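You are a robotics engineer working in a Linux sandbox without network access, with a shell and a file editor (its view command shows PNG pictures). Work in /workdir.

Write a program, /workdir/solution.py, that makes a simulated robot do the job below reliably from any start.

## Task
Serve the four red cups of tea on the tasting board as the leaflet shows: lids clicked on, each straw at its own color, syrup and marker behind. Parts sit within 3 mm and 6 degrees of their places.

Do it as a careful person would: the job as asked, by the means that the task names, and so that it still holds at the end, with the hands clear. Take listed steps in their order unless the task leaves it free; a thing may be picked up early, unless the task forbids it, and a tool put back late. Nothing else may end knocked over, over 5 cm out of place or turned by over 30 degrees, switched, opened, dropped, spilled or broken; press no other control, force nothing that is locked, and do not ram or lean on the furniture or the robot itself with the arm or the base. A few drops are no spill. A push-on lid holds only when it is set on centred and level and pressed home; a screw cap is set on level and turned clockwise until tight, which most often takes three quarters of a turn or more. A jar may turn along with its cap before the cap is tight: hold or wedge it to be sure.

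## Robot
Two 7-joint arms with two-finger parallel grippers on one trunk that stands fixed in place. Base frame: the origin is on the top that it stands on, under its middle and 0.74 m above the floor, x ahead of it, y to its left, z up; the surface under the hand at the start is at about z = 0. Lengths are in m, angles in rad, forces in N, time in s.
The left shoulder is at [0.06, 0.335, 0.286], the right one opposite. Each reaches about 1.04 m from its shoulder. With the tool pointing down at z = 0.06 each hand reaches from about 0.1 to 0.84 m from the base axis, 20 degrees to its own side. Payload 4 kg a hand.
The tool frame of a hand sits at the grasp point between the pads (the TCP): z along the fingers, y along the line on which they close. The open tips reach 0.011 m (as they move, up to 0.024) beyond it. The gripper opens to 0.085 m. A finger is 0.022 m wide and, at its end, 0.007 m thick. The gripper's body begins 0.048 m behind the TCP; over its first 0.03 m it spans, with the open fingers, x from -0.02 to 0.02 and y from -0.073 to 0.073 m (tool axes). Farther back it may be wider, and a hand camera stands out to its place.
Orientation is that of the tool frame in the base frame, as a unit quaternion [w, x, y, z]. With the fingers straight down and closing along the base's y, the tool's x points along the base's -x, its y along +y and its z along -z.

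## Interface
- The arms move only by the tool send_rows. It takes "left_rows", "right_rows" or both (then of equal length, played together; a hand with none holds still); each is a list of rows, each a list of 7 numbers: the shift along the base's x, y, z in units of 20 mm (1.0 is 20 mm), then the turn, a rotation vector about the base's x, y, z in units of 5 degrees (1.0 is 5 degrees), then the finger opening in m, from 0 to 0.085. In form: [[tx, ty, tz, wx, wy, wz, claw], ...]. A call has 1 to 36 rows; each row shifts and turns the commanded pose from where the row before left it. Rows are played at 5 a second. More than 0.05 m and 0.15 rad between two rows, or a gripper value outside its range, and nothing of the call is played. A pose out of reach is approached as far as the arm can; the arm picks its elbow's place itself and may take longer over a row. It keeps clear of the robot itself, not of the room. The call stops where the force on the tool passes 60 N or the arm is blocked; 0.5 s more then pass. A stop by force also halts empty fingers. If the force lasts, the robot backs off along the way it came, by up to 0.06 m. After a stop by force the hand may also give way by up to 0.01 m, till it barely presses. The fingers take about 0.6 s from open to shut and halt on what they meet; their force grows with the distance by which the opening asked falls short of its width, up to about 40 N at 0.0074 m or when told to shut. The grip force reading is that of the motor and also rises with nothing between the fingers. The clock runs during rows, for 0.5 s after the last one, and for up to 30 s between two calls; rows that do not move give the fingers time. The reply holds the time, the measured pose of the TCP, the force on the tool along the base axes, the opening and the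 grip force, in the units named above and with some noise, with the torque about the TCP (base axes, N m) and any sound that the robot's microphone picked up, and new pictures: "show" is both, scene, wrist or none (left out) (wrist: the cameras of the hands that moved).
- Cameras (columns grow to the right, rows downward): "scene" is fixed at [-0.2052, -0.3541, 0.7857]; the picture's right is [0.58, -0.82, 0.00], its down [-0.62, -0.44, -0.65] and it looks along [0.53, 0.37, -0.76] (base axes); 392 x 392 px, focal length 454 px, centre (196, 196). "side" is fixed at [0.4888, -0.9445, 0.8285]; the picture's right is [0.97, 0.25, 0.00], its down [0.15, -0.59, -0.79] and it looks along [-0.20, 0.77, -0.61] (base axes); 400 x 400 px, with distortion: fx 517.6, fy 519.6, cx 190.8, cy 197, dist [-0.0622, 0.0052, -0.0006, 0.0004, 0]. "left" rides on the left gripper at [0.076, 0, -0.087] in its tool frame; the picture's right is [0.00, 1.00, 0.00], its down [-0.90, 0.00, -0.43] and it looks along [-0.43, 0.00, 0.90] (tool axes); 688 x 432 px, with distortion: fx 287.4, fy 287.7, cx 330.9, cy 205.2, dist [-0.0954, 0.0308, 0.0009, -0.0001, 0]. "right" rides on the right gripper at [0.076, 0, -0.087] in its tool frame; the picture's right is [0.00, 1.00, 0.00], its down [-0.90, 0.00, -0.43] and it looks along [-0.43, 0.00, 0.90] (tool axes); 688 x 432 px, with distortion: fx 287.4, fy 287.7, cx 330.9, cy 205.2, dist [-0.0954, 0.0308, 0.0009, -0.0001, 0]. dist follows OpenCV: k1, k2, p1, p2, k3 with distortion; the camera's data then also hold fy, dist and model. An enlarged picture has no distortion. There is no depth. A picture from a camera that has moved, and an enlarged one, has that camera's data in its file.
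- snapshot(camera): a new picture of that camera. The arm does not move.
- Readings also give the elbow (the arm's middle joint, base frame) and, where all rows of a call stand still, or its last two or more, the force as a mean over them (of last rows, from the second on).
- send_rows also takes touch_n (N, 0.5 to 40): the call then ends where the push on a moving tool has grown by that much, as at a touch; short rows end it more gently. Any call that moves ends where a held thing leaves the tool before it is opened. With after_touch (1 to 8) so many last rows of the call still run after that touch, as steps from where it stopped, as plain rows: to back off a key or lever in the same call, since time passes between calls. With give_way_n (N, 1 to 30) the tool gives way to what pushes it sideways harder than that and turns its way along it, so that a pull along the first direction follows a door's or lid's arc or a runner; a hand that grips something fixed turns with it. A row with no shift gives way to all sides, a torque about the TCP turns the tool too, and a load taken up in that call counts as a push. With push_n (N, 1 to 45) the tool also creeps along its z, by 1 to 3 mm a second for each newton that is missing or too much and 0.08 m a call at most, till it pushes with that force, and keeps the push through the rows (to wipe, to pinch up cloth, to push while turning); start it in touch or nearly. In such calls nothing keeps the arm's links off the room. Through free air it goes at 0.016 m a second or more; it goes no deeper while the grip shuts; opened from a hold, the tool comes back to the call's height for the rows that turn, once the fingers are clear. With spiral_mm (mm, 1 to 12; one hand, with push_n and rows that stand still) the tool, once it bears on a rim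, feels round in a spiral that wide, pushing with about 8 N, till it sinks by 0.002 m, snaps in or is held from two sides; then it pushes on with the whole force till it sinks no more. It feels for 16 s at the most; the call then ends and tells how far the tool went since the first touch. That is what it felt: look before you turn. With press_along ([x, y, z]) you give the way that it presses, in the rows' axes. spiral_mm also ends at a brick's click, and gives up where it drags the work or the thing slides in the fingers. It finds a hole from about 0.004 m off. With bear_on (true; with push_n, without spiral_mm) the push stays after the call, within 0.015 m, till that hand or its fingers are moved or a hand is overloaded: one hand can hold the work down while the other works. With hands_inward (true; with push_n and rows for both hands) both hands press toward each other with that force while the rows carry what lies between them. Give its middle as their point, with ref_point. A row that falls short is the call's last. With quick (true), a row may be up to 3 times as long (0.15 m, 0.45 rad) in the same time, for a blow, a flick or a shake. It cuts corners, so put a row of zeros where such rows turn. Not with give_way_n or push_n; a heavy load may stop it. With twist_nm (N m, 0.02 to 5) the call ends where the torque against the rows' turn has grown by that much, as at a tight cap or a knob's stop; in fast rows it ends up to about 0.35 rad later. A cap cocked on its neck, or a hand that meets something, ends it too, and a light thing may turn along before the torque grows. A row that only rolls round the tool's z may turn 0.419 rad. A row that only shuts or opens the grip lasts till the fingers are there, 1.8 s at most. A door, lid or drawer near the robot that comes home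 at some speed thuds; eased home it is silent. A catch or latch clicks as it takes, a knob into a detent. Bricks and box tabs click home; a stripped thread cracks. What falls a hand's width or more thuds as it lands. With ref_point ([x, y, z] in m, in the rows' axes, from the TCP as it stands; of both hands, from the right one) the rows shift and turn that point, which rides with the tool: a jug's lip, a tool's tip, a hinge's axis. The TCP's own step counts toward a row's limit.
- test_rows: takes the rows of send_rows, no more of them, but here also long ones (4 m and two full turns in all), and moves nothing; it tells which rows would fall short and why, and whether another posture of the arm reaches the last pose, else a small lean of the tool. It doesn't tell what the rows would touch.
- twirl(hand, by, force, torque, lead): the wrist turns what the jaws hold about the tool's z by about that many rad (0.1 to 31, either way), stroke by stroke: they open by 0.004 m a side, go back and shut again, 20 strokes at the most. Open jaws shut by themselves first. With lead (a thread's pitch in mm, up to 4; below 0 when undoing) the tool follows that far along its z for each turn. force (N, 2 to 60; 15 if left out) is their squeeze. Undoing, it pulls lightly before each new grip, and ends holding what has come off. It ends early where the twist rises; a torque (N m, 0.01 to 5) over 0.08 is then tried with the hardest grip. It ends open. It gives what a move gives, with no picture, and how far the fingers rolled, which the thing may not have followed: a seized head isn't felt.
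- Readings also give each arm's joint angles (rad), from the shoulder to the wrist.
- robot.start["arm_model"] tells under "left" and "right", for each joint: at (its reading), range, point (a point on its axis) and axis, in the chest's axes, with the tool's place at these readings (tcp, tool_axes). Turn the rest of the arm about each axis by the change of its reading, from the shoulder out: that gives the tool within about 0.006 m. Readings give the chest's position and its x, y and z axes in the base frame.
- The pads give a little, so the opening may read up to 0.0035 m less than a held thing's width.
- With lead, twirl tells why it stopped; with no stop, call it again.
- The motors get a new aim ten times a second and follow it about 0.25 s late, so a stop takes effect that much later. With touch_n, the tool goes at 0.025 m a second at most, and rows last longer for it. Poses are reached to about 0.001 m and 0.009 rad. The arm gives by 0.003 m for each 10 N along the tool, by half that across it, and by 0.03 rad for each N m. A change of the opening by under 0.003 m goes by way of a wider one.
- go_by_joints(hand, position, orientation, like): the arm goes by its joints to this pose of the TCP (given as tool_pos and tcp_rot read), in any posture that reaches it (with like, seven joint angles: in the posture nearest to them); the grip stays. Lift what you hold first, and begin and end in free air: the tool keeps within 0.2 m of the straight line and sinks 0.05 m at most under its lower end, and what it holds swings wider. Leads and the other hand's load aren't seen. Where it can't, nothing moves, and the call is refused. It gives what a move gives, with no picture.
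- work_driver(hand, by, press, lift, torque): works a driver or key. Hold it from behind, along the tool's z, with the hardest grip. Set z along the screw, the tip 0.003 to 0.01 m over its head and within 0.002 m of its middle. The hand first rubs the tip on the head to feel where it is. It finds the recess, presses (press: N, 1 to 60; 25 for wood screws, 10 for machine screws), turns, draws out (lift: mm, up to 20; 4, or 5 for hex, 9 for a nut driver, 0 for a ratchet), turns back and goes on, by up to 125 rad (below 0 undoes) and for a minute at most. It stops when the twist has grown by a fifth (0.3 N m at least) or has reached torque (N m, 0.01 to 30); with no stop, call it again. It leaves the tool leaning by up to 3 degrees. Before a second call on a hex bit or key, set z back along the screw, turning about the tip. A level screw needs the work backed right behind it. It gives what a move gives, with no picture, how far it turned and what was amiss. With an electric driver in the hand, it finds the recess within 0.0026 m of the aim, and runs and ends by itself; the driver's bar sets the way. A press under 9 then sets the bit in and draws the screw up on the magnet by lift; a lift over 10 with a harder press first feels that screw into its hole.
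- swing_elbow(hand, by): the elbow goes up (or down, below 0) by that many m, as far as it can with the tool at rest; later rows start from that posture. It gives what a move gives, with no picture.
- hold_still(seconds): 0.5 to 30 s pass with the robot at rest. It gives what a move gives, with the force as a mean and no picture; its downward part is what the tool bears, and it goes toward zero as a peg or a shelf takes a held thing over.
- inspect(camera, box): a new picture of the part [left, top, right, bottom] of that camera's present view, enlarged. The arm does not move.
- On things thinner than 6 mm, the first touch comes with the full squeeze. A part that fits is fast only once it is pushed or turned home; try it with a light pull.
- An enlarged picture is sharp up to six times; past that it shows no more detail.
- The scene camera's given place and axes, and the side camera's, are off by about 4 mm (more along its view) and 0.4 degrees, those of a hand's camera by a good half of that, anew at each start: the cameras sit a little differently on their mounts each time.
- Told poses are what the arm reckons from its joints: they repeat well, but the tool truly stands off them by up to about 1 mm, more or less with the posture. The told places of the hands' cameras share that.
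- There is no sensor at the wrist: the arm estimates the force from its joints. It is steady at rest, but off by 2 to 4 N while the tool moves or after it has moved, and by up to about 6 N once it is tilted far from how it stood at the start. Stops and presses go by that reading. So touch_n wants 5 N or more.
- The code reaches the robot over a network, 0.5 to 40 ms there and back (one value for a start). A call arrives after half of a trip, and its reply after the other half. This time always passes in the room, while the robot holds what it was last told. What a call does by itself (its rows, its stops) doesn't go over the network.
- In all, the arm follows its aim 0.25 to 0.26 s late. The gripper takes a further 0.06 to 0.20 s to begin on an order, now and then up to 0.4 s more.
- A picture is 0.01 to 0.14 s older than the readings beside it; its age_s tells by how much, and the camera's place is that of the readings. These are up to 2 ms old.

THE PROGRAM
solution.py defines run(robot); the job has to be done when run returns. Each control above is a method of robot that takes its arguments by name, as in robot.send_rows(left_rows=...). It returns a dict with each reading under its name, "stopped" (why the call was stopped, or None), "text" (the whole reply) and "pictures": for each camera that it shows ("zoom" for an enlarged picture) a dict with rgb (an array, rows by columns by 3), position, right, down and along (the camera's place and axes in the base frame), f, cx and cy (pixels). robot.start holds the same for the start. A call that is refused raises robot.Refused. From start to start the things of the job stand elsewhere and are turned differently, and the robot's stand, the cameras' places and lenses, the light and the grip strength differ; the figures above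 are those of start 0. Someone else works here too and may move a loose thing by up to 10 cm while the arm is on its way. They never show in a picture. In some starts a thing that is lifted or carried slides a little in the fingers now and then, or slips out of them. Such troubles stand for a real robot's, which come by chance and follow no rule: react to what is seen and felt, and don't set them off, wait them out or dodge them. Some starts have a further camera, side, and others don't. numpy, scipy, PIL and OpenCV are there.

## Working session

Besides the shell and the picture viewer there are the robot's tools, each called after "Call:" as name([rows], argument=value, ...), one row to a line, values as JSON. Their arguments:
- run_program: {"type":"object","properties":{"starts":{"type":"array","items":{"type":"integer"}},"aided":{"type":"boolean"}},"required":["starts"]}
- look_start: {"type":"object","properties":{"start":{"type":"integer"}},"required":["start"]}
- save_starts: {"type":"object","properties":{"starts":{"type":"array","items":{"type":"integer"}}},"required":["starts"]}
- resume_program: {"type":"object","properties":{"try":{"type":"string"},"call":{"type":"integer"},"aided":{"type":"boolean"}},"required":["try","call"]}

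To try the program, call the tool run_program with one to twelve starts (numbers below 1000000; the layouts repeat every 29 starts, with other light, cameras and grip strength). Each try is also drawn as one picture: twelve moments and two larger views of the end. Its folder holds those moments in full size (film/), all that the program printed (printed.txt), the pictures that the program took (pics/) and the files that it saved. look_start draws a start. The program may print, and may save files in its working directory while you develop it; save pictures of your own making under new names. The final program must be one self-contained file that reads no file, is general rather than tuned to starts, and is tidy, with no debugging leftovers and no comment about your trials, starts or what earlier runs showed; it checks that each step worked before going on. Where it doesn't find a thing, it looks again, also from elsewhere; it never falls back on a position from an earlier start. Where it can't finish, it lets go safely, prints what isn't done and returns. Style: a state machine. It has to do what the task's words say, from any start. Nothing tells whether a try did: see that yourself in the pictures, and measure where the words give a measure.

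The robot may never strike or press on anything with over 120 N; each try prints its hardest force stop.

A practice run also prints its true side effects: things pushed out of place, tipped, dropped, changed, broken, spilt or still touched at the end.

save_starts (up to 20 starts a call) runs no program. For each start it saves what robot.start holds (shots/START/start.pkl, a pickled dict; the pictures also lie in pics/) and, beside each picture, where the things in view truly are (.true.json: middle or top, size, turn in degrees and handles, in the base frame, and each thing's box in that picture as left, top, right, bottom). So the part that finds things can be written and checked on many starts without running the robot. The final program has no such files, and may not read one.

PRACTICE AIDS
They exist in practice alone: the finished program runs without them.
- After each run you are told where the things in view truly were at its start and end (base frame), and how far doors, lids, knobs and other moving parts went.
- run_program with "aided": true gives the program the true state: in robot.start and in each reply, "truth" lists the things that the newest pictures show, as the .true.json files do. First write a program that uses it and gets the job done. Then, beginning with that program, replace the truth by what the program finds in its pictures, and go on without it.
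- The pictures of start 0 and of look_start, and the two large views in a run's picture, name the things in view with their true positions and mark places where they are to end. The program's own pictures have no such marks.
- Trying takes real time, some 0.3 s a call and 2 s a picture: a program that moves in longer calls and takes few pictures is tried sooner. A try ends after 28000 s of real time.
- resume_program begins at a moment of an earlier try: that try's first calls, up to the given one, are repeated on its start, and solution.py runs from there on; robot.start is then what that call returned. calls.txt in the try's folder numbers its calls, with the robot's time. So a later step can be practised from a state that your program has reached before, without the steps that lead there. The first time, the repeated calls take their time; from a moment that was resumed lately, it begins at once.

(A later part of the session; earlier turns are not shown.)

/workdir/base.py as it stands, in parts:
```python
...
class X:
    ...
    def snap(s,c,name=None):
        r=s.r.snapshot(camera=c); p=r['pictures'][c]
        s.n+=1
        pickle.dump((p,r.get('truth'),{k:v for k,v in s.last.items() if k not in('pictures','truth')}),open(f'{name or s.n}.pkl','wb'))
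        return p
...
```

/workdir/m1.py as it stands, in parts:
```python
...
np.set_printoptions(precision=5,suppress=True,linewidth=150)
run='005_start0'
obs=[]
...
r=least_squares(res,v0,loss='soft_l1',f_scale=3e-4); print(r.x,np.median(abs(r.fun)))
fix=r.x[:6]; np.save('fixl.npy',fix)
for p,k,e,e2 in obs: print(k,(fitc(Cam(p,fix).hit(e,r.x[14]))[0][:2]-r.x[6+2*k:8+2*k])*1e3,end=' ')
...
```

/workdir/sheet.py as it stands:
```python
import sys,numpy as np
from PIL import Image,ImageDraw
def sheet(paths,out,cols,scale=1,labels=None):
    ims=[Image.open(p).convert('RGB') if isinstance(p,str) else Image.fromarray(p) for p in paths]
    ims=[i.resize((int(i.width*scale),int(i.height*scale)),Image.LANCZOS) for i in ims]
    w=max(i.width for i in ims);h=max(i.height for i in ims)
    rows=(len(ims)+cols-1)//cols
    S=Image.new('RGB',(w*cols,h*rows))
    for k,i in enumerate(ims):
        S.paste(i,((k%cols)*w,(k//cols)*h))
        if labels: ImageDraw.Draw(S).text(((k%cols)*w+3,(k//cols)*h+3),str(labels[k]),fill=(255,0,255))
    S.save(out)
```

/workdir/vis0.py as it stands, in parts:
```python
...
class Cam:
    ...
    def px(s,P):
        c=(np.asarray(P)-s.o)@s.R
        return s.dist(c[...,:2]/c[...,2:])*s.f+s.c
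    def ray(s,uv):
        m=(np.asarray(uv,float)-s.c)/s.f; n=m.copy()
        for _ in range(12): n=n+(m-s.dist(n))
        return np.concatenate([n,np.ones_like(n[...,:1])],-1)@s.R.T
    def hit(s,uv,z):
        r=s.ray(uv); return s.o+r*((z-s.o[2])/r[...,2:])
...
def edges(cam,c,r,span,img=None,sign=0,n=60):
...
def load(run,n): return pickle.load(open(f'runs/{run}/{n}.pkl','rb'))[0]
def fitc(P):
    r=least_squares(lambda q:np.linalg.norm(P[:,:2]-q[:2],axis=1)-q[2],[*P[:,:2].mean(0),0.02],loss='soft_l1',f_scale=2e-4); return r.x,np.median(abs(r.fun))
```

View /workdir/a.png

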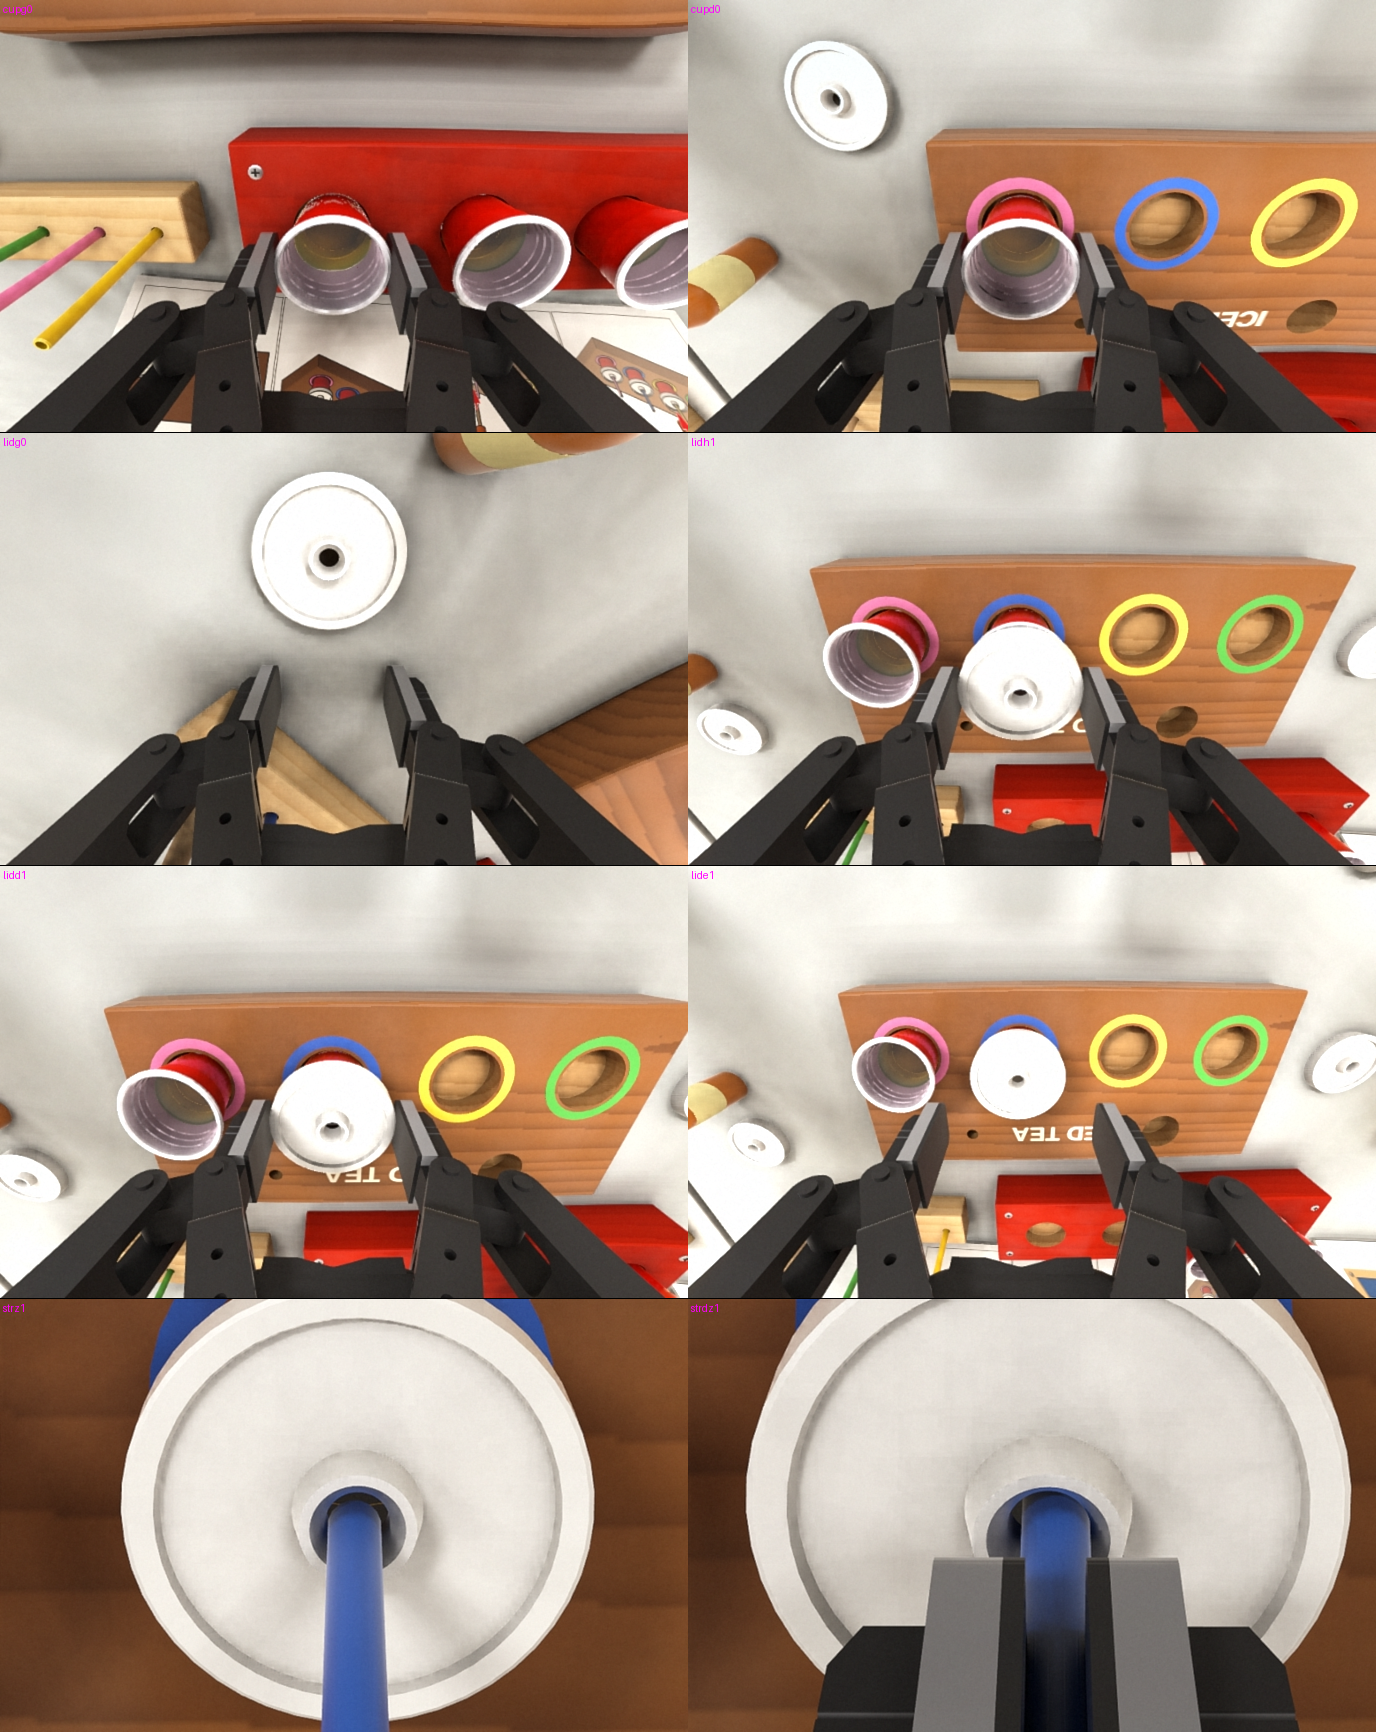

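```bash
cd /workdir; cat > m2.py <<'E'
from vis0 import *
from sheet import *
np.set_printoptions(precision=4,suppress=True)
fix=np.load('fixl.npy')
# pole
for s,c,pts in [(5,'side',[(480,170),(290,505),(505,45)]),(22,'side',[(590,235),(362,510)]),(15,'scene',[(575,75),(362,425)])]:
    cam=Cam(pickle.load(open(f'shots/{s}/start.pkl','rb'))['pictures'][c])
    for u in pts:
        r=cam.ray(np.array(u)/1.5); print('pole',cam.o-r*cam.o[1]/r[1])
def ortho(cam,x0,x1,y0,y1,z,res=0.0005):
    X,Y=np.meshgrid(np.arange(x0,x1,res),np.arange(y0,y1,res),indexing='ij')
    uv=cam.px(np.stack([X,Y,0*X+z],-1)).astype('f'); im=cv2.remap(cam.rgb,uv[...,0],uv[...,1],cv2.INTER_CUBIC)
    for k in np.arange(np.ceil(x0/0.02)*0.02,x1-1e-4,0.02):
        u=int(round((k-x0)/res)); im[u,::5]=(0,255,0); cv2.putText(im,'%d'%round(k*1000),(0,u),0,0.35,(0,0,255))
    for k in np.arange(np.ceil(y0/0.02)*0.02,y1-1e-4,0.02):
        u=int(round((k-y0)/res)); im[::5,u]=(0,255,0); cv2.putText(im,'%d'%round(k*1000),(u-12,10),0,0.35,(0,0,255))
    return im
def tri(obs):
    A=0;b=0
    for cam,uv in obs:
        r=cam.ray(np.array(uv,float)); r/=np.linalg.norm(r); M=np.eye(3)-np.outer(r,r); A=A+M;b=b+M@cam.o
    return np.linalg.solve(A,b)
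a=Cam(load('009_start0','cupg0'),fix); b=Cam(load('009_start0','lide1'),fix)
print('screw',tri([(a,(256,172)),(b,(321,349))]))
ims=[ortho(Cam(load('005_start0',n),fix),0.3,0.48,-0.32,0.42,z) for n,z in [('cal_l3',0.038),('cal_l5',0.038),('cal_l3',0.028),('cal_l5',0.028)]]
sheet(ims,'a.png',1)
# radii
def multi(views,c,z,r,span=0.0012):
    E=[]
    for cam in views:
        cc=np.array([*c,z])
        for i in range(3):
            e,g=edges(cam,cc,r,span*(2 if i==0 else 1)); q,m=fitc(cam.hit(e,z)); cc[:2]=q[:2]
        print('   ',q,round(m*1e3,3)); E.append(e)
V=[Cam(load('009_start0',n),fix) for n in ('lidd1','lide1','lidh1')]
for r in (0.0243,0.0213): print('cup',r); multi(V,(0.199,-0.107),0.0675,r,0.0008)
V=[Cam(load('009_start0',n),fix) for n in ('lidg0',)]
for r,z in ((0.0266,0.0105),(0.023,0.0105),(0.0036,0.008),(0.0053,0.0145)): print('lid',r); multi(V,(0.302,-0.289),z,r,0.0008)
V=[Cam(load('009_start0',n),fix) for n in ('strz1',)]
for r,z in ((0.0266,0.072),(0.023,0.072),(0.0053,0.076)): print('lid on cup',r); multi(V,(0.1985,-0.032),z,r,0.0008)
E
python3 m2.py
```

```text
pole [-0.1588  0.      0.7236]
pole [-0.0151  0.      0.1394]
pole [-0.1574  0.      0.8218]
pole [-0.1532 -0.      0.7188]
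pole [-0.0169  0.      0.1583]
pole [-0.1275  0.      0.6341]
pole [-0.0174  0.      0.1244]
screw [ 0.3553 -0.0422  0.0396]
cup 0.0243
    [ 0.1981 -0.1065  0.0246] 0.238
    [ 0.1984 -0.1066  0.0247] 0.14
    [ 0.1982 -0.1064  0.0246] 0.142
cup 0.0213
    [ 0.1981 -0.1065  0.0216] 0.087
    [ 0.1983 -0.1067  0.0214] 0.108
    [ 0.1982 -0.1066  0.0215] 0.124
lid 0.0266
    [ 0.3024 -0.2892  0.0266] 0.026
lid 0.023
    [ 0.3024 -0.2891  0.023 ] 0.04
lid 0.0036
    [ 0.3025 -0.289   0.0033] 0.088
lid 0.0053
    [ 0.3019 -0.2876  0.0052] 0.261
lid on cup 0.0266
    [ 0.199  -0.0322  0.0267] 0.024
lid on cup 0.023
    [ 0.1992 -0.0322  0.0231] 0.016
lid on cup 0.0053
    [ 0.1992 -0.0322  0.0054] 0.012
```

View /workdir/a.png

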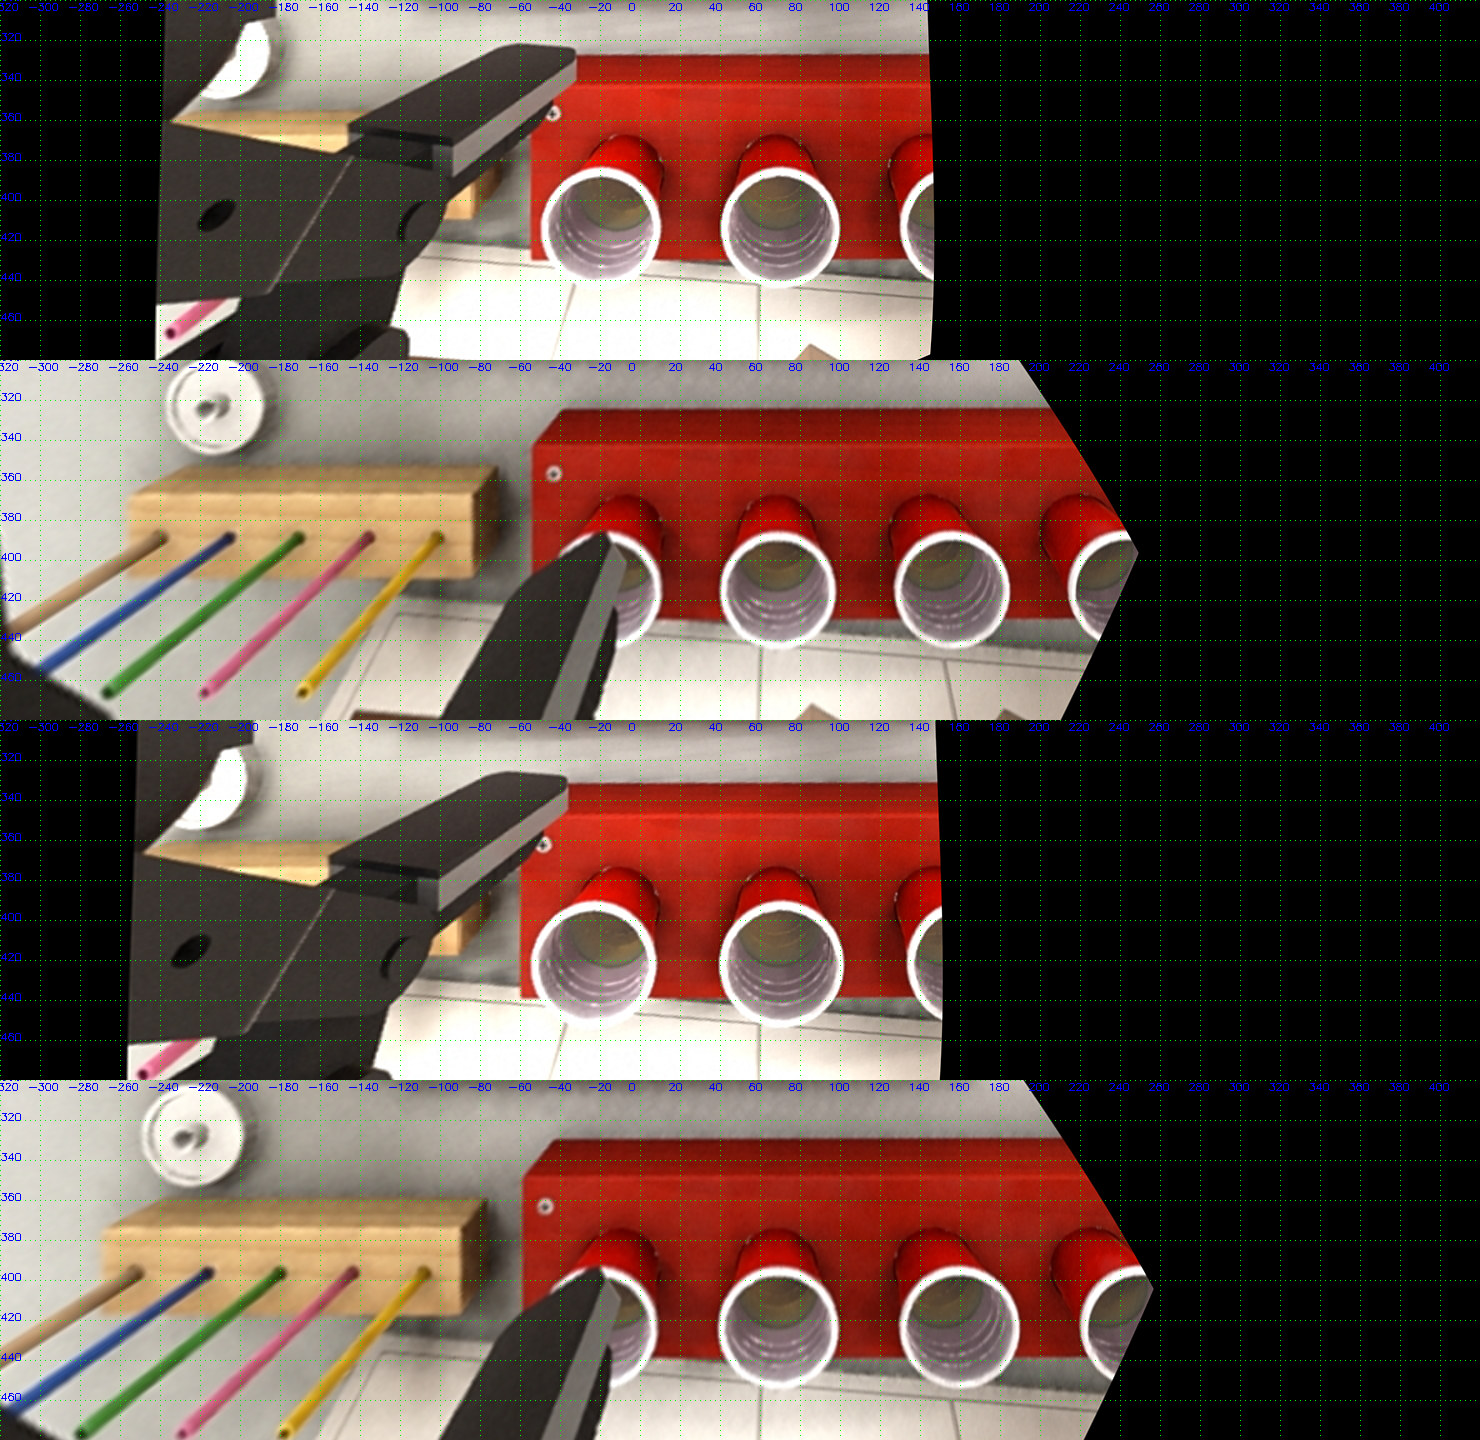

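```bash
mkdir -p /workdir/src; cd /workdir; cat > src/a_geometry.py <<'E'
"""Serve a round of tea: cups, lids, straws, syrup and marker go onto the tasting board.

The hand cameras survey the table and are calibrated on the board's rings.  Each part is then
fetched and fitted by the state machine at the end of this file, which looks before every
grasp and insertion and checks the result afterwards.  Lengths are in m, angles in rad.
"""
import enum
import functools
import itertools
import math
from dataclasses import dataclass, field, replace

import cv2
import numpy as np
from scipy import ndimage, optimize
from scipy.spatial.transform import Rotation

# ---------------------------------------------------------------------------------------------
# Poses and the shape of the robot
# ---------------------------------------------------------------------------------------------

UP = np.array([0.0, 0.0, 1.0])
FINGERS_DOWN = np.diag([-1.0, 1.0, -1.0])
UPPER_ARM, FOREARM, WRIST_TO_TCP = 0.4208, 0.3143, 0.3095
LINK_RADIUS = 0.05
FULLY_OPEN = 0.085
PAD_HALF_WIDTH = 0.011
CAMERA_AT = np.array([0.076, 0.0, -0.087])
MAST = (np.array([-0.01, 0.0, 0.12]), np.array([-0.18, 0.0, 0.85]), 0.025)


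def unit(vector):
    return vector / np.linalg.norm(vector, axis=-1, keepdims=True)


def level(angle):
    """The horizontal unit vector at this bearing."""
    return np.array([math.cos(angle), math.sin(angle), 0.0])


def bearing(vector):
    return math.atan2(vector[1], vector[0])


def apart(a, b):
    """Horizontal distance of two points."""
    return math.hypot(a[0] - b[0], a[1] - b[1])


def at_height(point, z):
    return np.array([point[0], point[1], z])


def turned(rotation_vector):
    return Rotation.from_rotvec(rotation_vector).as_matrix()


def turn_between(axes_from, axes_to):
    return Rotation.from_matrix(axes_to @ axes_from.T).as_rotvec()


@dataclass(frozen=True, eq=False)
class Pose:
    """A pose of the TCP.  The camera looks toward yaw; pitch leans the wrist the same way."""
    pos: np.ndarray
    yaw: float
    pitch: float

    @functools.cached_property
    def axes(self):
        cy, sy = math.cos(self.yaw), math.sin(self.yaw)
        cp, sp = math.cos(self.pitch), math.sin(self.pitch)
        return np.array([[cy * cp, -sy, cy * sp],
                         [sy * cp, cy, sy * sp],
                         [-sp, 0.0, cp]]) @ FINGERS_DOWN

    @classmethod
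    def nearest(cls, pos, axes):
        yaw = bearing(axes[:, 1]) - math.pi / 2
        return cls(pos, yaw, math.atan2(-axes[:, 2] @ level(yaw), -axes[2, 2]))

    def moved(self, shift):
        return replace(self, pos=self.pos + shift)

    def lifted_to(self, z):
        return replace(self, pos=at_height(self.pos, max(z, self.pos[2])))

    def carry(self, points):
        """Tool coordinates to base coordinates."""
        return self.pos + points @ self.axes.T


def tip_reach(opening):
    """How far the fingertips stand beyond the TCP; they swing on a 57 mm link."""
    return 0.05715 * math.sqrt(1 - (opening / 0.1143 - 0.0924) ** 2) - 0.0326


def finger_boxes(opening):
    """Corner pairs, in tool coordinates, of boxes round the fingers and their links."""
    tip, half = tip_reach(opening), opening / 2
    boxes = []
    for width, thickness, back, front in ((PAD_HALF_WIDTH, 0.0075, 0.007, 0.0),
                                          (PAD_HALF_WIDTH, 0.014, 0.040, 0.007),
                                          (0.019, 0.034, 0.062, 0.039)):
        boxes.append(((-width, half, tip - back), (width, half + thickness, tip - front)))
        boxes.append(((-width, -half - thickness, tip - back), (width, -half, tip - front)))
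    knuckle = 0.066 + 0.1 * opening
    boxes.append(((-0.02, -knuckle, -0.1), (0.02, knuckle, min(tip - 0.062, -0.046))))
    return np.array(boxes)


@functools.lru_cache(maxsize=None)
def hand_points(opening):
    """Points on the outside of the whole hand, with its cameras, in tool coordinates."""
    body = np.array([((-0.034, -0.034, -0.26), (0.034, 0.034, -0.1)),
                     ((-0.058, -0.018, -0.124), (-0.03, 0.018, -0.084)),
                     ((0.06, -0.018, -0.118), (0.1, 0.018, -0.084)),
                     ((0.034, -0.046, -0.176), (0.082, 0.046, -0.135))])
    points = []
    for low, high in np.concatenate([finger_boxes(opening), body]):
        spacing = 0.007 if high[2] > -0.03 else 0.014
        ticks = [np.linspace(a, b, math.ceil((b - a) / spacing) + 1) for a, b in zip(low, high)]
        grid = np.stack(np.meshgrid(*ticks), -1).reshape(-1, 3)
        points.append(grid[(np.isclose(grid, low) | np.isclose(grid, high)).any(1)])
    return np.concatenate(points)


def distance_to_rod(points, start, end, radius):
    along = np.clip((points - start) @ (end - start) / np.sum((end - start) ** 2), 0, 1)
    return np.linalg.norm(points - start - along[:, None] * (end - start), axis=1) - radius


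@dataclass
class Block:
    """An obstacle that stands on the table: a rectangle in plan, grown by a radius."""
    centre: np.ndarray
    top: float
    radius: float = 0.0
    half_size: tuple = (0.0, 0.0)
    yaw: float = 0.0

    def distance(self, points):
        c, s = math.cos(self.yaw), math.sin(self.yaw)
        dx, dy = points[:, 0] - self.centre[0], points[:, 1] - self.centre[1]
        beside = np.hypot(np.maximum(np.abs(c * dx + s * dy) - self.half_size[0], 0),
                          np.maximum(np.abs(c * dy - s * dx) - self.half_size[1], 0))
        return np.hypot(np.maximum(beside - self.radius, 0),
                        np.maximum(points[:, 2] - self.top, 0))

    def could_touch(self, point, reach):
        return apart(point, self.centre) < reach + self.radius + math.hypot(*self.half_size)


E
cat > src/c_arm.py <<'E'
# ---------------------------------------------------------------------------------------------
# Moving an arm
# ---------------------------------------------------------------------------------------------

class Setback(Exception):
    """A step did not go as planned; the state machine decides how to go on."""


class Arm:
    """One arm: its readings, the pose that it was last told, its moves and its camera."""

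    def __init__(self, robot, side):
        self.robot, self.side = robot, side
        self.sign = 1 if side == "left" else -1
        start = robot.start
        self.shoulder = np.add(start["chest position"], start["arm_model"][side]["point"][1])
        self.camera_fix, self.colour_gains = np.zeros(6), None
        self._read(start)
        self._take_over()
        self.opening = min(self.width, FULLY_OPEN)

    def _read(self, reply):
        w, x, y, z = reply[f"{self.side}_tcp_rot"]
        self.pos = np.array(reply[f"{self.side}_tool_pos"])
        self.axes = Rotation.from_quat([x, y, z, w]).as_matrix()
        self.force = np.array(reply[f"{self.side}_contact_force"])
        self.width = reply[f"{self.side}_width"]
        self.grip_force = reply[f"{self.side}_grip_force"]
        self.elbow = np.array(reply[f"{self.side}_elbow"])
        self.stopped, self.report = reply["stopped"], reply["text"]

    def _take_over(self):
        """Go on from the measured pose, as the robot does after a stop."""
        self.aim_pos, self.aim_axes = self.pos, self.axes

    @property
    def pose(self):
        return Pose.nearest(self.aim_pos, self.aim_axes)

    def posture(self, pose):
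        """Elbow and wrist for this pose with the elbow up, and the strain (inf: out of reach)."""
        pointing = pose.axes[:, 2]
        wrist = pose.pos - WRIST_TO_TCP * pointing
        span = np.linalg.norm(wrist - self.shoulder)
        if not 0.258 < span < 0.715 or apart(wrist, self.shoulder) < 0.17:
            return self.shoulder + UPPER_ARM * UP, wrist, math.inf
        out = (wrist - self.shoulder) / span
        along = (UPPER_ARM ** 2 - FOREARM ** 2 + span ** 2) / (2 * span)
        elbow = (self.shoulder + along * out
                 + math.sqrt(UPPER_ARM ** 2 - along ** 2) * unit(UP - out[2] * out))
        hinge = np.cross(unit(wrist - elbow), pointing)
        bend = math.atan2(np.linalg.norm(hinge), unit(wrist - elbow) @ pointing)
        roll = self.sign * math.atan2(hinge @ pose.axes[:, 0], hinge @ pose.axes[:, 1]) % math.tau
        if (not 0.3 < bend < 1.85 or not 0.25 < roll < math.tau - 0.5 or abs(bearing(out)) > 2.3
                or np.cross(out, hinge)[2] < 0):
            return elbow, wrist, math.inf
        strain = (max(0.29 - span, span - 0.66, 0) / 0.04 + max(0.5 - bend, 0) / 0.2
                  + max(0.45 - roll, 0) / 0.3 + max(roll - 3.6, 0) / 3)
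        return elbow, wrist, strain

    def twist(self, pose):
        """The yaw against the bearing from the shoulder, counted from the wrist's end stop."""
        return self.sign * (pose.yaw - bearing(pose.pos - self.shoulder)) % math.tau

    def sweep(self, start, goal):
        """A function of 0..1 that goes round the shoulder and never across the wrist's stop."""
        ends = np.array([[bearing(p.pos - self.shoulder), apart(p.pos, self.shoulder), p.pos[2],
                          self.twist(p), p.pitch] for p in (start, goal)])
        half_angle = min(abs(ends[1, 0] - ends[0, 0]) / 2, 1.0)
        closest = min(ends[:, 1].min(), 0.33)

        def at(t):
            angle, radius, z, twist, pitch = ends[0] + t * (ends[1] - ends[0])
            chord = radius * math.cos(half_angle) / math.cos(half_angle * (2 * t - 1))
            pos = at_height(self.shoulder + max(chord, closest) * level(angle), z)
            return Pose(pos, angle + self.sign * twist, pitch)
        return at

    @staticmethod
    def line(start, goal):
        """A function of 0..1 that shifts straight and turns the short way."""
        swing = math.remainder(goal.yaw - start.yaw, math.tau)
        return lambda t: Pose(start.pos + t * (goal.pos - start.pos), start.yaw + t * swing,
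                              start.pitch + t * (goal.pitch - start.pitch))

    @staticmethod
    def steps(leg, pace):
        """Poses along a leg, easing in and out; pace 1 is close to the longest rows allowed."""
        probes = [leg(t) for t in np.linspace(0, 1, 21)]
        longest = 20 * max(max(np.linalg.norm(b.pos - a.pos) / 0.044,
                               np.linalg.norm(turn_between(a.axes, b.axes)) / 0.13)
                           for a, b in zip(probes, probes[1:]))
        if longest < 0.002:
            return []
        count = math.ceil(longest / pace) + 2
        speeds = np.minimum(np.minimum(np.arange(1, count + 1), np.arange(count, 0, -1)), 2)
        return [leg(t) for t in np.cumsum(speeds) / speeds.sum()]

    def _rows(self, poses):
        rows, pos, axes = [], self.aim_pos, self.aim_axes
        for pose in poses:
            rows.append([*((pose.pos - pos) / 0.02).tolist(),
                         *(turn_between(axes, pose.axes) / math.radians(5)).tolist(),
                         float(self.opening)])
            pos, axes = pose.pos, pose.axes
        return {f"{self.side}_rows": rows}

    def play(self, poses, **options):
        """Play the poses as rows.  False if the robot stopped early or fell short."""
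        calls = math.ceil(len(poses) / 36)
        for call in range(calls):
            batch = poses[call * len(poses) // calls:(call + 1) * len(poses) // calls]
            self._read(self.robot.send_rows(**self._rows(batch), **options))
            if self.stopped or "out of reach" in self.report:
                self._take_over()
                return False
            self.aim_pos, self.aim_axes = batch[-1].pos, batch[-1].axes
        return True

    def go(self, legs, pace=1.0):
        """Move through free air along the legs and come to rest."""
        poses = [pose for leg in legs for pose in self.steps(leg, pace)] + [legs[-1](1.0)]
        if not self.play(poses):
            raise Setback(f"the {self.side} arm did not get through: "
                          f"{self.stopped or 'out of reach'}")

    def shift(self, vector, pace=1.0):
        self.go([self.line(self.pose, self.pose.moved(vector))], pace)

    def would_pass(self, legs):
        """Ask the robot whether its own body and joints let it through."""
        count = 36 // len(legs)
        poses = []
        for leg in legs:
            steps = self.steps(leg, 1.0)
            poses += steps[::-max(math.ceil(len(steps) / count), 2)][::-1]
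        try:
            return not poses or "fall short" not in self.robot.test_rows(**self._rows(poses))["text"]
        except self.robot.Refused:
            return False

    def grip(self, opening):
        self.opening = opening
        self.play([self.pose])

    def look(self, points=None):
        """A picture from the hand camera; with points, enlarged round them."""
        if points is None:
            picture = self.robot.snapshot(camera=self.side)["pictures"][self.side]
        else:
            box = self.lens.moved_to(self.pos, self.axes).box_round(points)
            picture = self.robot.inspect(camera=self.side, box=box)["pictures"]["zoom"]
        return View(picture, self)


E
cat > src/x_gather.py <<'E'
import pickle
def park_pose(arm):
    return Pose(at_height(arm.shoulder + 0.36 * level(arm.sign * 1.1), 0.4), arm.sign * 1.9, 0.0)
def vantage(arm, pos, yaw, pitch):
    out = pos - arm.shoulder
    pos = at_height(arm.shoulder + np.clip(apart(pos, arm.shoulder), 0.28, 0.54) * level(bearing(out)), pos[2])
    pose = Pose(pos, yaw, pitch)
    twist = arm.twist(pose)
    if not 0.5 < twist < 4.7:
        pose = replace(pose, yaw=bearing(out) + arm.sign * 0.5)
    return pose
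def run(robot):
    arms = {s: Arm(robot, s) for s in ("left", "right")}
    B = np.array([t for t in robot.start['truth'] if t['name']=='tasting board'][0]['centre'])
    data = []
    def snap(arm):
        r = robot.snapshot(camera=arm.side); data.append((arm.side, r['pictures'][arm.side], r.get('truth'), arm.pos, arm.axes))
        e, w, st = arm.posture(arm.pose)
        print(arm.side[0], arm.pos, np.round(arm.pos-arm.aim_pos,4), arm.elbow, e.round(3), round(st,2), [l for l in arm.report.split('\n') if l.startswith(arm.side+'_joint')], file=log)
    def to(arm, goal):
        p = arm.pose; top = p.lifted_to(min(goal.pos[2],0.36))
        legs = [arm.line(p, top), arm.sweep(top, goal)]
        if not arm.would_pass(legs): print('would not pass', arm.side, goal)
        arm.go(legs)
    log = open('log.txt','w')
    to(arms['right'], park_pose(arms['right']))
    for arm in arms.values():
        s = arm.sign
        x = max(B[0], 0.23)
        for pos, yaw, pitch in [((0.36, s*0.1, 0.36), 0, 0.3), ((x+0.05, B[1]+s*0.07, 0.22), 0, 0.0), ((x, B[1]+s*0.15, 0.22), s*1.57, 0.25), ((x-0.03, B[1]+s*0.1, 0.24), s*3.0, 0.0)]:
            to(arm, vantage(arm, np.array(pos), yaw, pitch)); snap(arm)
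        if s==1: to(arm, park_pose(arm))
    pickle.dump((data, robot.start['truth']), open('survey.pkl','wb'))
E
cat src/a_geometry.py src/c_arm.py src/x_gather.py > solution.py
```

```text
(no output)
```

Call:
run_program(starts=[0,5,12], aided=true)

```text
start 0: the program ran to its end; ended at 42 s after 29 calls; force stops 0; side effects: none; picture: runs/010_start0/film.png
truly, at the start (base frame, m): tasting board middle [0.223, 0.005, 0.016], turned -89.0 degrees; sample cup middle [0.385, 0.218, 0.049], turned -90.0 degrees; reusable straw middle [0.395, -0.18, 0.055], turned -90.0 degrees; sample cup middle [0.385, 0.143, 0.049], turned -90.0 degrees; reusable straw middle [0.395, -0.108, 0.055], turned -90.0 degrees; sample cup middle [0.385, 0.068, 0.049], turned -90.0 degrees; reusable straw middle [0.395, -0.216, 0.055], turned -90.0 degrees; sample cup middle [0.385, -0.007, 0.049], turned -90.0 degrees; reusable straw middle [0.395, -0.144, 0.055], turned -90.0 degrees; syrup bottle middle [0.239, -0.292, 0.038], turned -80.0 degrees; order marker middle [0.395, -0.252, 0.057], turned -90.0 degrees; cup lid middle [0.138, -0.202, 0.007], turned -91.0 degrees; cup lid middle [0.057, 0.195, 0.007], turned -95.0 degrees; cup lid middle [0.336, -0.244, 0.007], turned -79.0 degrees; cup lid middle [0.217, 0.244, 0.007], turned -62.0 degrees; leaflet middle [0.558, 0.052, 0.133], turned -95.0 degrees
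truly, at the end (base frame, m): tasting board middle [0.223, 0.005, 0.016], turned -89.0 degrees; sample cup middle [0.385, 0.218, 0.049], turned -90.0 degrees; reusable straw middle [0.395, -0.18, 0.055], turned -90.0 degrees; sample cup middle [0.385, 0.143, 0.049], turned -90.0 degrees; reusable straw middle [0.395, -0.108, 0.055], turned -90.0 degrees; sample cup middle [0.385, 0.068, 0.049], turned -90.0 degrees; reusable straw middle [0.395, -0.216, 0.055], turned -90.0 degrees; sample cup middle [0.385, -0.007, 0.049], turned -90.0 degrees; reusable straw middle [0.395, -0.144, 0.055], turned -90.0 degrees; syrup bottle middle [0.239, -0.292, 0.038], turned -80.0 degrees; order marker middle [0.395, -0.252, 0.057], turned -90.0 degrees; cup lid middle [0.138, -0.202, 0.007], turned -91.0 degrees; cup lid middle [0.057, 0.195, 0.007], turned -95.0 degrees; cup lid middle [0.336, -0.244, 0.007], turned -79.0 degrees; cup lid middle [0.217, 0.244, 0.007], turned -62.0 degrees; bearing bridge middle [0.235, 0.525, 0.112], turned -90.0 degrees

start 5: the program ran to its end; ended at 50 s after 30 calls; force stops 0; side effects: none; picture: runs/010_start5/film.png
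truly, at the start (base frame, m): tasting board middle [0.251, -0.293, 0.016], turned -85.0 degrees; sample cup middle [0.385, -0.082, 0.049], turned -90.0 degrees; reusable straw middle [0.395, -0.48, 0.055], turned -90.0 degrees; sample cup middle [0.385, -0.157, 0.049], turned -90.0 degrees; reusable straw middle [0.395, -0.408, 0.055], turned -90.0 degrees; sample cup middle [0.384, -0.231, 0.049], turned -94.0 degrees; reusable straw middle [0.395, -0.516, 0.055], turned -90.0 degrees; sample cup middle [0.385, -0.307, 0.049], turned -90.0 degrees; reusable straw middle [0.395, -0.444, 0.055], turned -90.0 degrees; syrup bottle middle [0.082, -0.625, 0.038], turned 169.0 degrees; order marker middle [0.395, -0.552, 0.057], turned -90.0 degrees; cup lid middle [0.068, -0.467, 0.007], turned -104.0 degrees; cup lid middle [0.067, -0.09, 0.007], turned -63.0 degrees; cup lid middle [0.213, -0.519, 0.007], turned -69.0 degrees; cup lid middle [0.254, -0.051, 0.007], turned -81.0 degrees; thumb knob middle [0.235, 0.169, 0.123], turned -90.0 degrees
truly, at the end (base frame, m): tasting board middle [0.251, -0.293, 0.016], turned -85.0 degrees; sample cup middle [0.385, -0.082, 0.049], turned -90.0 degrees; reusable straw middle [0.395, -0.48, 0.055], turned -90.0 degrees; sample cup middle [0.385, -0.157, 0.049], turned -90.0 degrees; reusable straw middle [0.395, -0.408, 0.055], turned -90.0 degrees; sample cup middle [0.384, -0.231, 0.049], turned -94.0 degrees; reusable straw middle [0.395, -0.516, 0.055], turned -90.0 degrees; sample cup middle [0.385, -0.307, 0.049], turned -90.0 degrees; reusable straw middle [0.395, -0.444, 0.055], turned -90.0 degrees; syrup bottle middle [0.082, -0.625, 0.038], turned 169.0 degrees; order marker middle [0.395, -0.552, 0.057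], turned -90.0 degrees; cup lid middle [0.068, -0.467, 0.007], turned -104.0 degrees; cup lid middle [0.067, -0.09, 0.007], turned -63.0 degrees; cup lid middle [0.213, -0.519, 0.007], turned -69.0 degrees; cup lid middle [0.254, -0.051, 0.007], turned -81.0 degrees; leaflet middle [0.542, -0.305, 0.133], turned -90.0 degrees

start 12: the program ran to its end; ended at 42 s after 28 calls; force stops 0; side effects: none; picture: runs/010_start12/film.png
truly, at the start (base frame, m): tasting board middle [0.15, 0.016, 0.016], turned -91.0 degrees; sample cup middle [0.335, 0.218, 0.049], turned -90.0 degrees; reusable straw middle [0.345, -0.18, 0.055], turned -90.0 degrees; sample cup middle [0.335, 0.142, 0.049], turned -92.0 degrees; reusable straw middle [0.345, -0.108, 0.055], turned -90.0 degrees; sample cup middle [0.335, 0.068, 0.049], turned -90.0 degrees; reusable straw middle [0.345, -0.216, 0.055], turned -90.0 degrees; sample cup middle [0.335, -0.007, 0.049], turned -90.0 degrees; reusable straw middle [0.345, -0.144, 0.055], turned -90.0 degrees; syrup bottle middle [0.386, -0.072, 0.038], turned -170.0 degrees; order marker middle [0.345, -0.252, 0.057], turned -90.0 degrees; cup lid middle [0.073, -0.235, 0.007], turned -111.0 degrees; cup lid middle [0.013, 0.124, 0.007], turned -119.0 degrees; cup lid middle [0.271, -0.209, 0.007], turned 160.0 degrees; cup lid middle [0.231, 0.227, 0.007], turned -87.0 degrees; leaflet middle [0.529, 0.005, 0.133], turned -90.0 degrees
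truly, at the end (base frame, m): tasting board middle [0.15, 0.016, 0.016], turned -91.0 degrees; sample cup middle [0.335, 0.218, 0.049], turned -90.0 degrees; reusable straw middle [0.345, -0.18, 0.055], turned -90.0 degrees; sample cup middle [0.335, 0.142, 0.049], turned -92.0 degrees; reusable straw middle [0.345, -0.108, 0.055], turned -90.0 degrees; sample cup middle [0.335, 0.068, 0.049], turned -90.0 degrees; reusable straw middle [0.345, -0.216, 0.055], turned -90.0 degrees; sample cup middle [0.335, -0.007, 0.049], turned -90.0 degrees; reusable straw middle [0.345, -0.144, 0.055], turned -90.0 degrees; syrup bottle middle [0.386, -0.072, 0.038], turned -170.0 degrees; order marker middle [0.345, -0.252, 0.057], turned -90.0 degrees; cup lid middle [0.073, -0.235, 0.007], turned -111.0 degrees; cup lid middle [0.013, 0.124, 0.007], turned -119.0 degrees; cup lid middle [0.271, -0.209, 0.007], turned 160.0 degrees; cup lid middle [0.231, 0.227, 0.007], turned -87.0 degrees; bearing bridge middle [0.185, 0.525, 0.112], turned -90.0 degrees
```

```bash
cd /workdir; cat runs/010_start5/log.txt runs/010_start12/log.txt | cut -c1-220; python3 - <<'E'
import pickle
from sheet import *
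L=[]
for s in (5,12):
    d,_=pickle.load(open(f'runs/010_start{s}/survey.pkl','rb')); L+=[x[1]['rgb'] for x in d]
sheet(L,'a.png',4,0.7)
E
```

```text
l [0.36   0.0997 0.3598] [-0.     -0.0003 -0.0002] [0.185  0.2641 0.6821] [0.183 0.262 0.683] 0.71 ['left_joint angles: [0.527, 0.342, -0.003, 1.314, -0.152, 1.745, 2.608]']
l [ 0.2749 -0.1641  0.2192] [-0.0007 -0.0007 -0.0008] [0.163  0.1111 0.6299] [0.159 0.111 0.63 ] 0.5 ['left_joint angles: [1.152, 0.613, -0.014, 1.286, 0.012, 1.244, 1.972]']
l [ 0.2515 -0.1434  0.22  ] [ 0.0005 -0.0004  0.    ] [0.108  0.1681 0.6712] [0.135 0.183 0.672] 0.02 ['left_joint angles: [1.316, 0.408, 0.276, 1.681, -0.298, 0.866, 0.668]']
l [ 0.2184 -0.1846  0.2401] [ 0.0001 -0.0005  0.0001] [0.053 0.073 0.619] [0.132 0.106 0.634] 0.0 ['left_joint angles: [1.623, 0.648, 0.661, 1.265, -0.389, 1.358, -0.84]']
r [ 0.3591 -0.0998  0.3576] [-0.0009  0.0002 -0.0024] [ 0.229  -0.3229  0.671 ] [ 0.183 -0.261  0.681] 0.71 ['right_joint angles: [0.079, 0.424, -0.717, 1.307, 0.065, 1.723, 2.368]']
r [ 0.3364 -0.3674  0.2175] [-0.0001 -0.0003 -0.0025] [ 0.0769 -0.3481  0.7058] [ 0.078 -0.337  0.706] inf ['right_joint angles: [-0.545, 0.063, -0.421, 2.119, 0.028, 0.962, 2.637]']
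r [ 0.3027 -0.4725  0.218 ] [ 0.     -0.0006 -0.002 ] [ 0.1051 -0.388   0.7001] [ 0.109 -0.38   0.701] 0.65 ['right_joint angles: [-0.841, 0.176, -0.12, 2.016, -0.183, 1.126, 2.389]']
r [ 0.3223 -0.4288  0.238 ] [ 0.0002  0.0001 -0.002 ] [ 0.067  -0.341   0.7061] [ 0.066 -0.338  0.707] 0.01 ['right_joint angles: [-0.59, 0.031, -0.227, 2.072, 0.005, 1.044, 0.506]']
l [0.3593 0.0993 0.3604] [-0.0007 -0.0007  0.0004] [0.221  0.316  0.6741] [0.183 0.261 0.681] 0.71 ['left_joint angles: [0.129, 0.405, -0.634, 1.302, 0.035, 1.726, 2.391]']
l [0.2799 0.0861 0.2201] [-0.0001  0.0001  0.0001] [0.1441 0.3151 0.698 ] [0.106 0.283 0.701] 0.61 ['left_joint angles: [0.257, 0.215, -0.677, 1.976, 0.155, 1.002, 2.135]']
l [0.2578 0.1377 0.2199] [-0.0003 -0.0004 -0.0001] [0.0351 0.3381 0.706 ] [0.042 0.346 0.706] 0.25 ['left_joint angles: [0.065, -0.054, -0.433, 2.253, -0.325, 0.84, 1.278]']
l [0.2109 0.0995 0.2407] [ 0.0004 -0.0002  0.0007] [0.0752 0.3361 0.7058] [0.064 0.329 0.707] 0.0 ['left_joint angles: [0.126, 0.045, -0.881, 2.063, 0.042, 1.051, -0.887]']
r [ 0.36   -0.0995  0.3584] [ 0.      0.0005 -0.0016] [ 0.228 -0.318  0.672] [ 0.183 -0.261  0.681] 0.71 ['right_joint angles: [0.113, 0.421, -0.665, 1.297, 0.049, 1.731, 2.381]']
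r [ 0.2795 -0.0537  0.2187] [-0.0005  0.0003 -0.0013] [ 0.1712 -0.2988  0.691 ] [ 0.116 -0.264  0.697] 0.59 ['right_joint angles: [0.337, 0.286, -0.696, 1.906, 0.209, 1.028, 2.019]']
r [ 0.2401 -0.1213  0.2188] [-0.0004  0.0003 -0.0012] [ 0.031 -0.34   0.706] [ 0.039 -0.351  0.706] 0.21 ['right_joint angles: [0.127, -0.065, -0.468, 2.265, -0.321, 0.819, 1.183]']
r [ 0.1997 -0.0838  0.2389] [-0.0003  0.0002 -0.0011] [ 0.0899 -0.3318  0.706 ] [ 0.067 -0.322  0.707] 0.0 ['right_joint angles: [0.197, 0.08, -0.895, 2.046, 0.072, 1.049, -0.983]']
```

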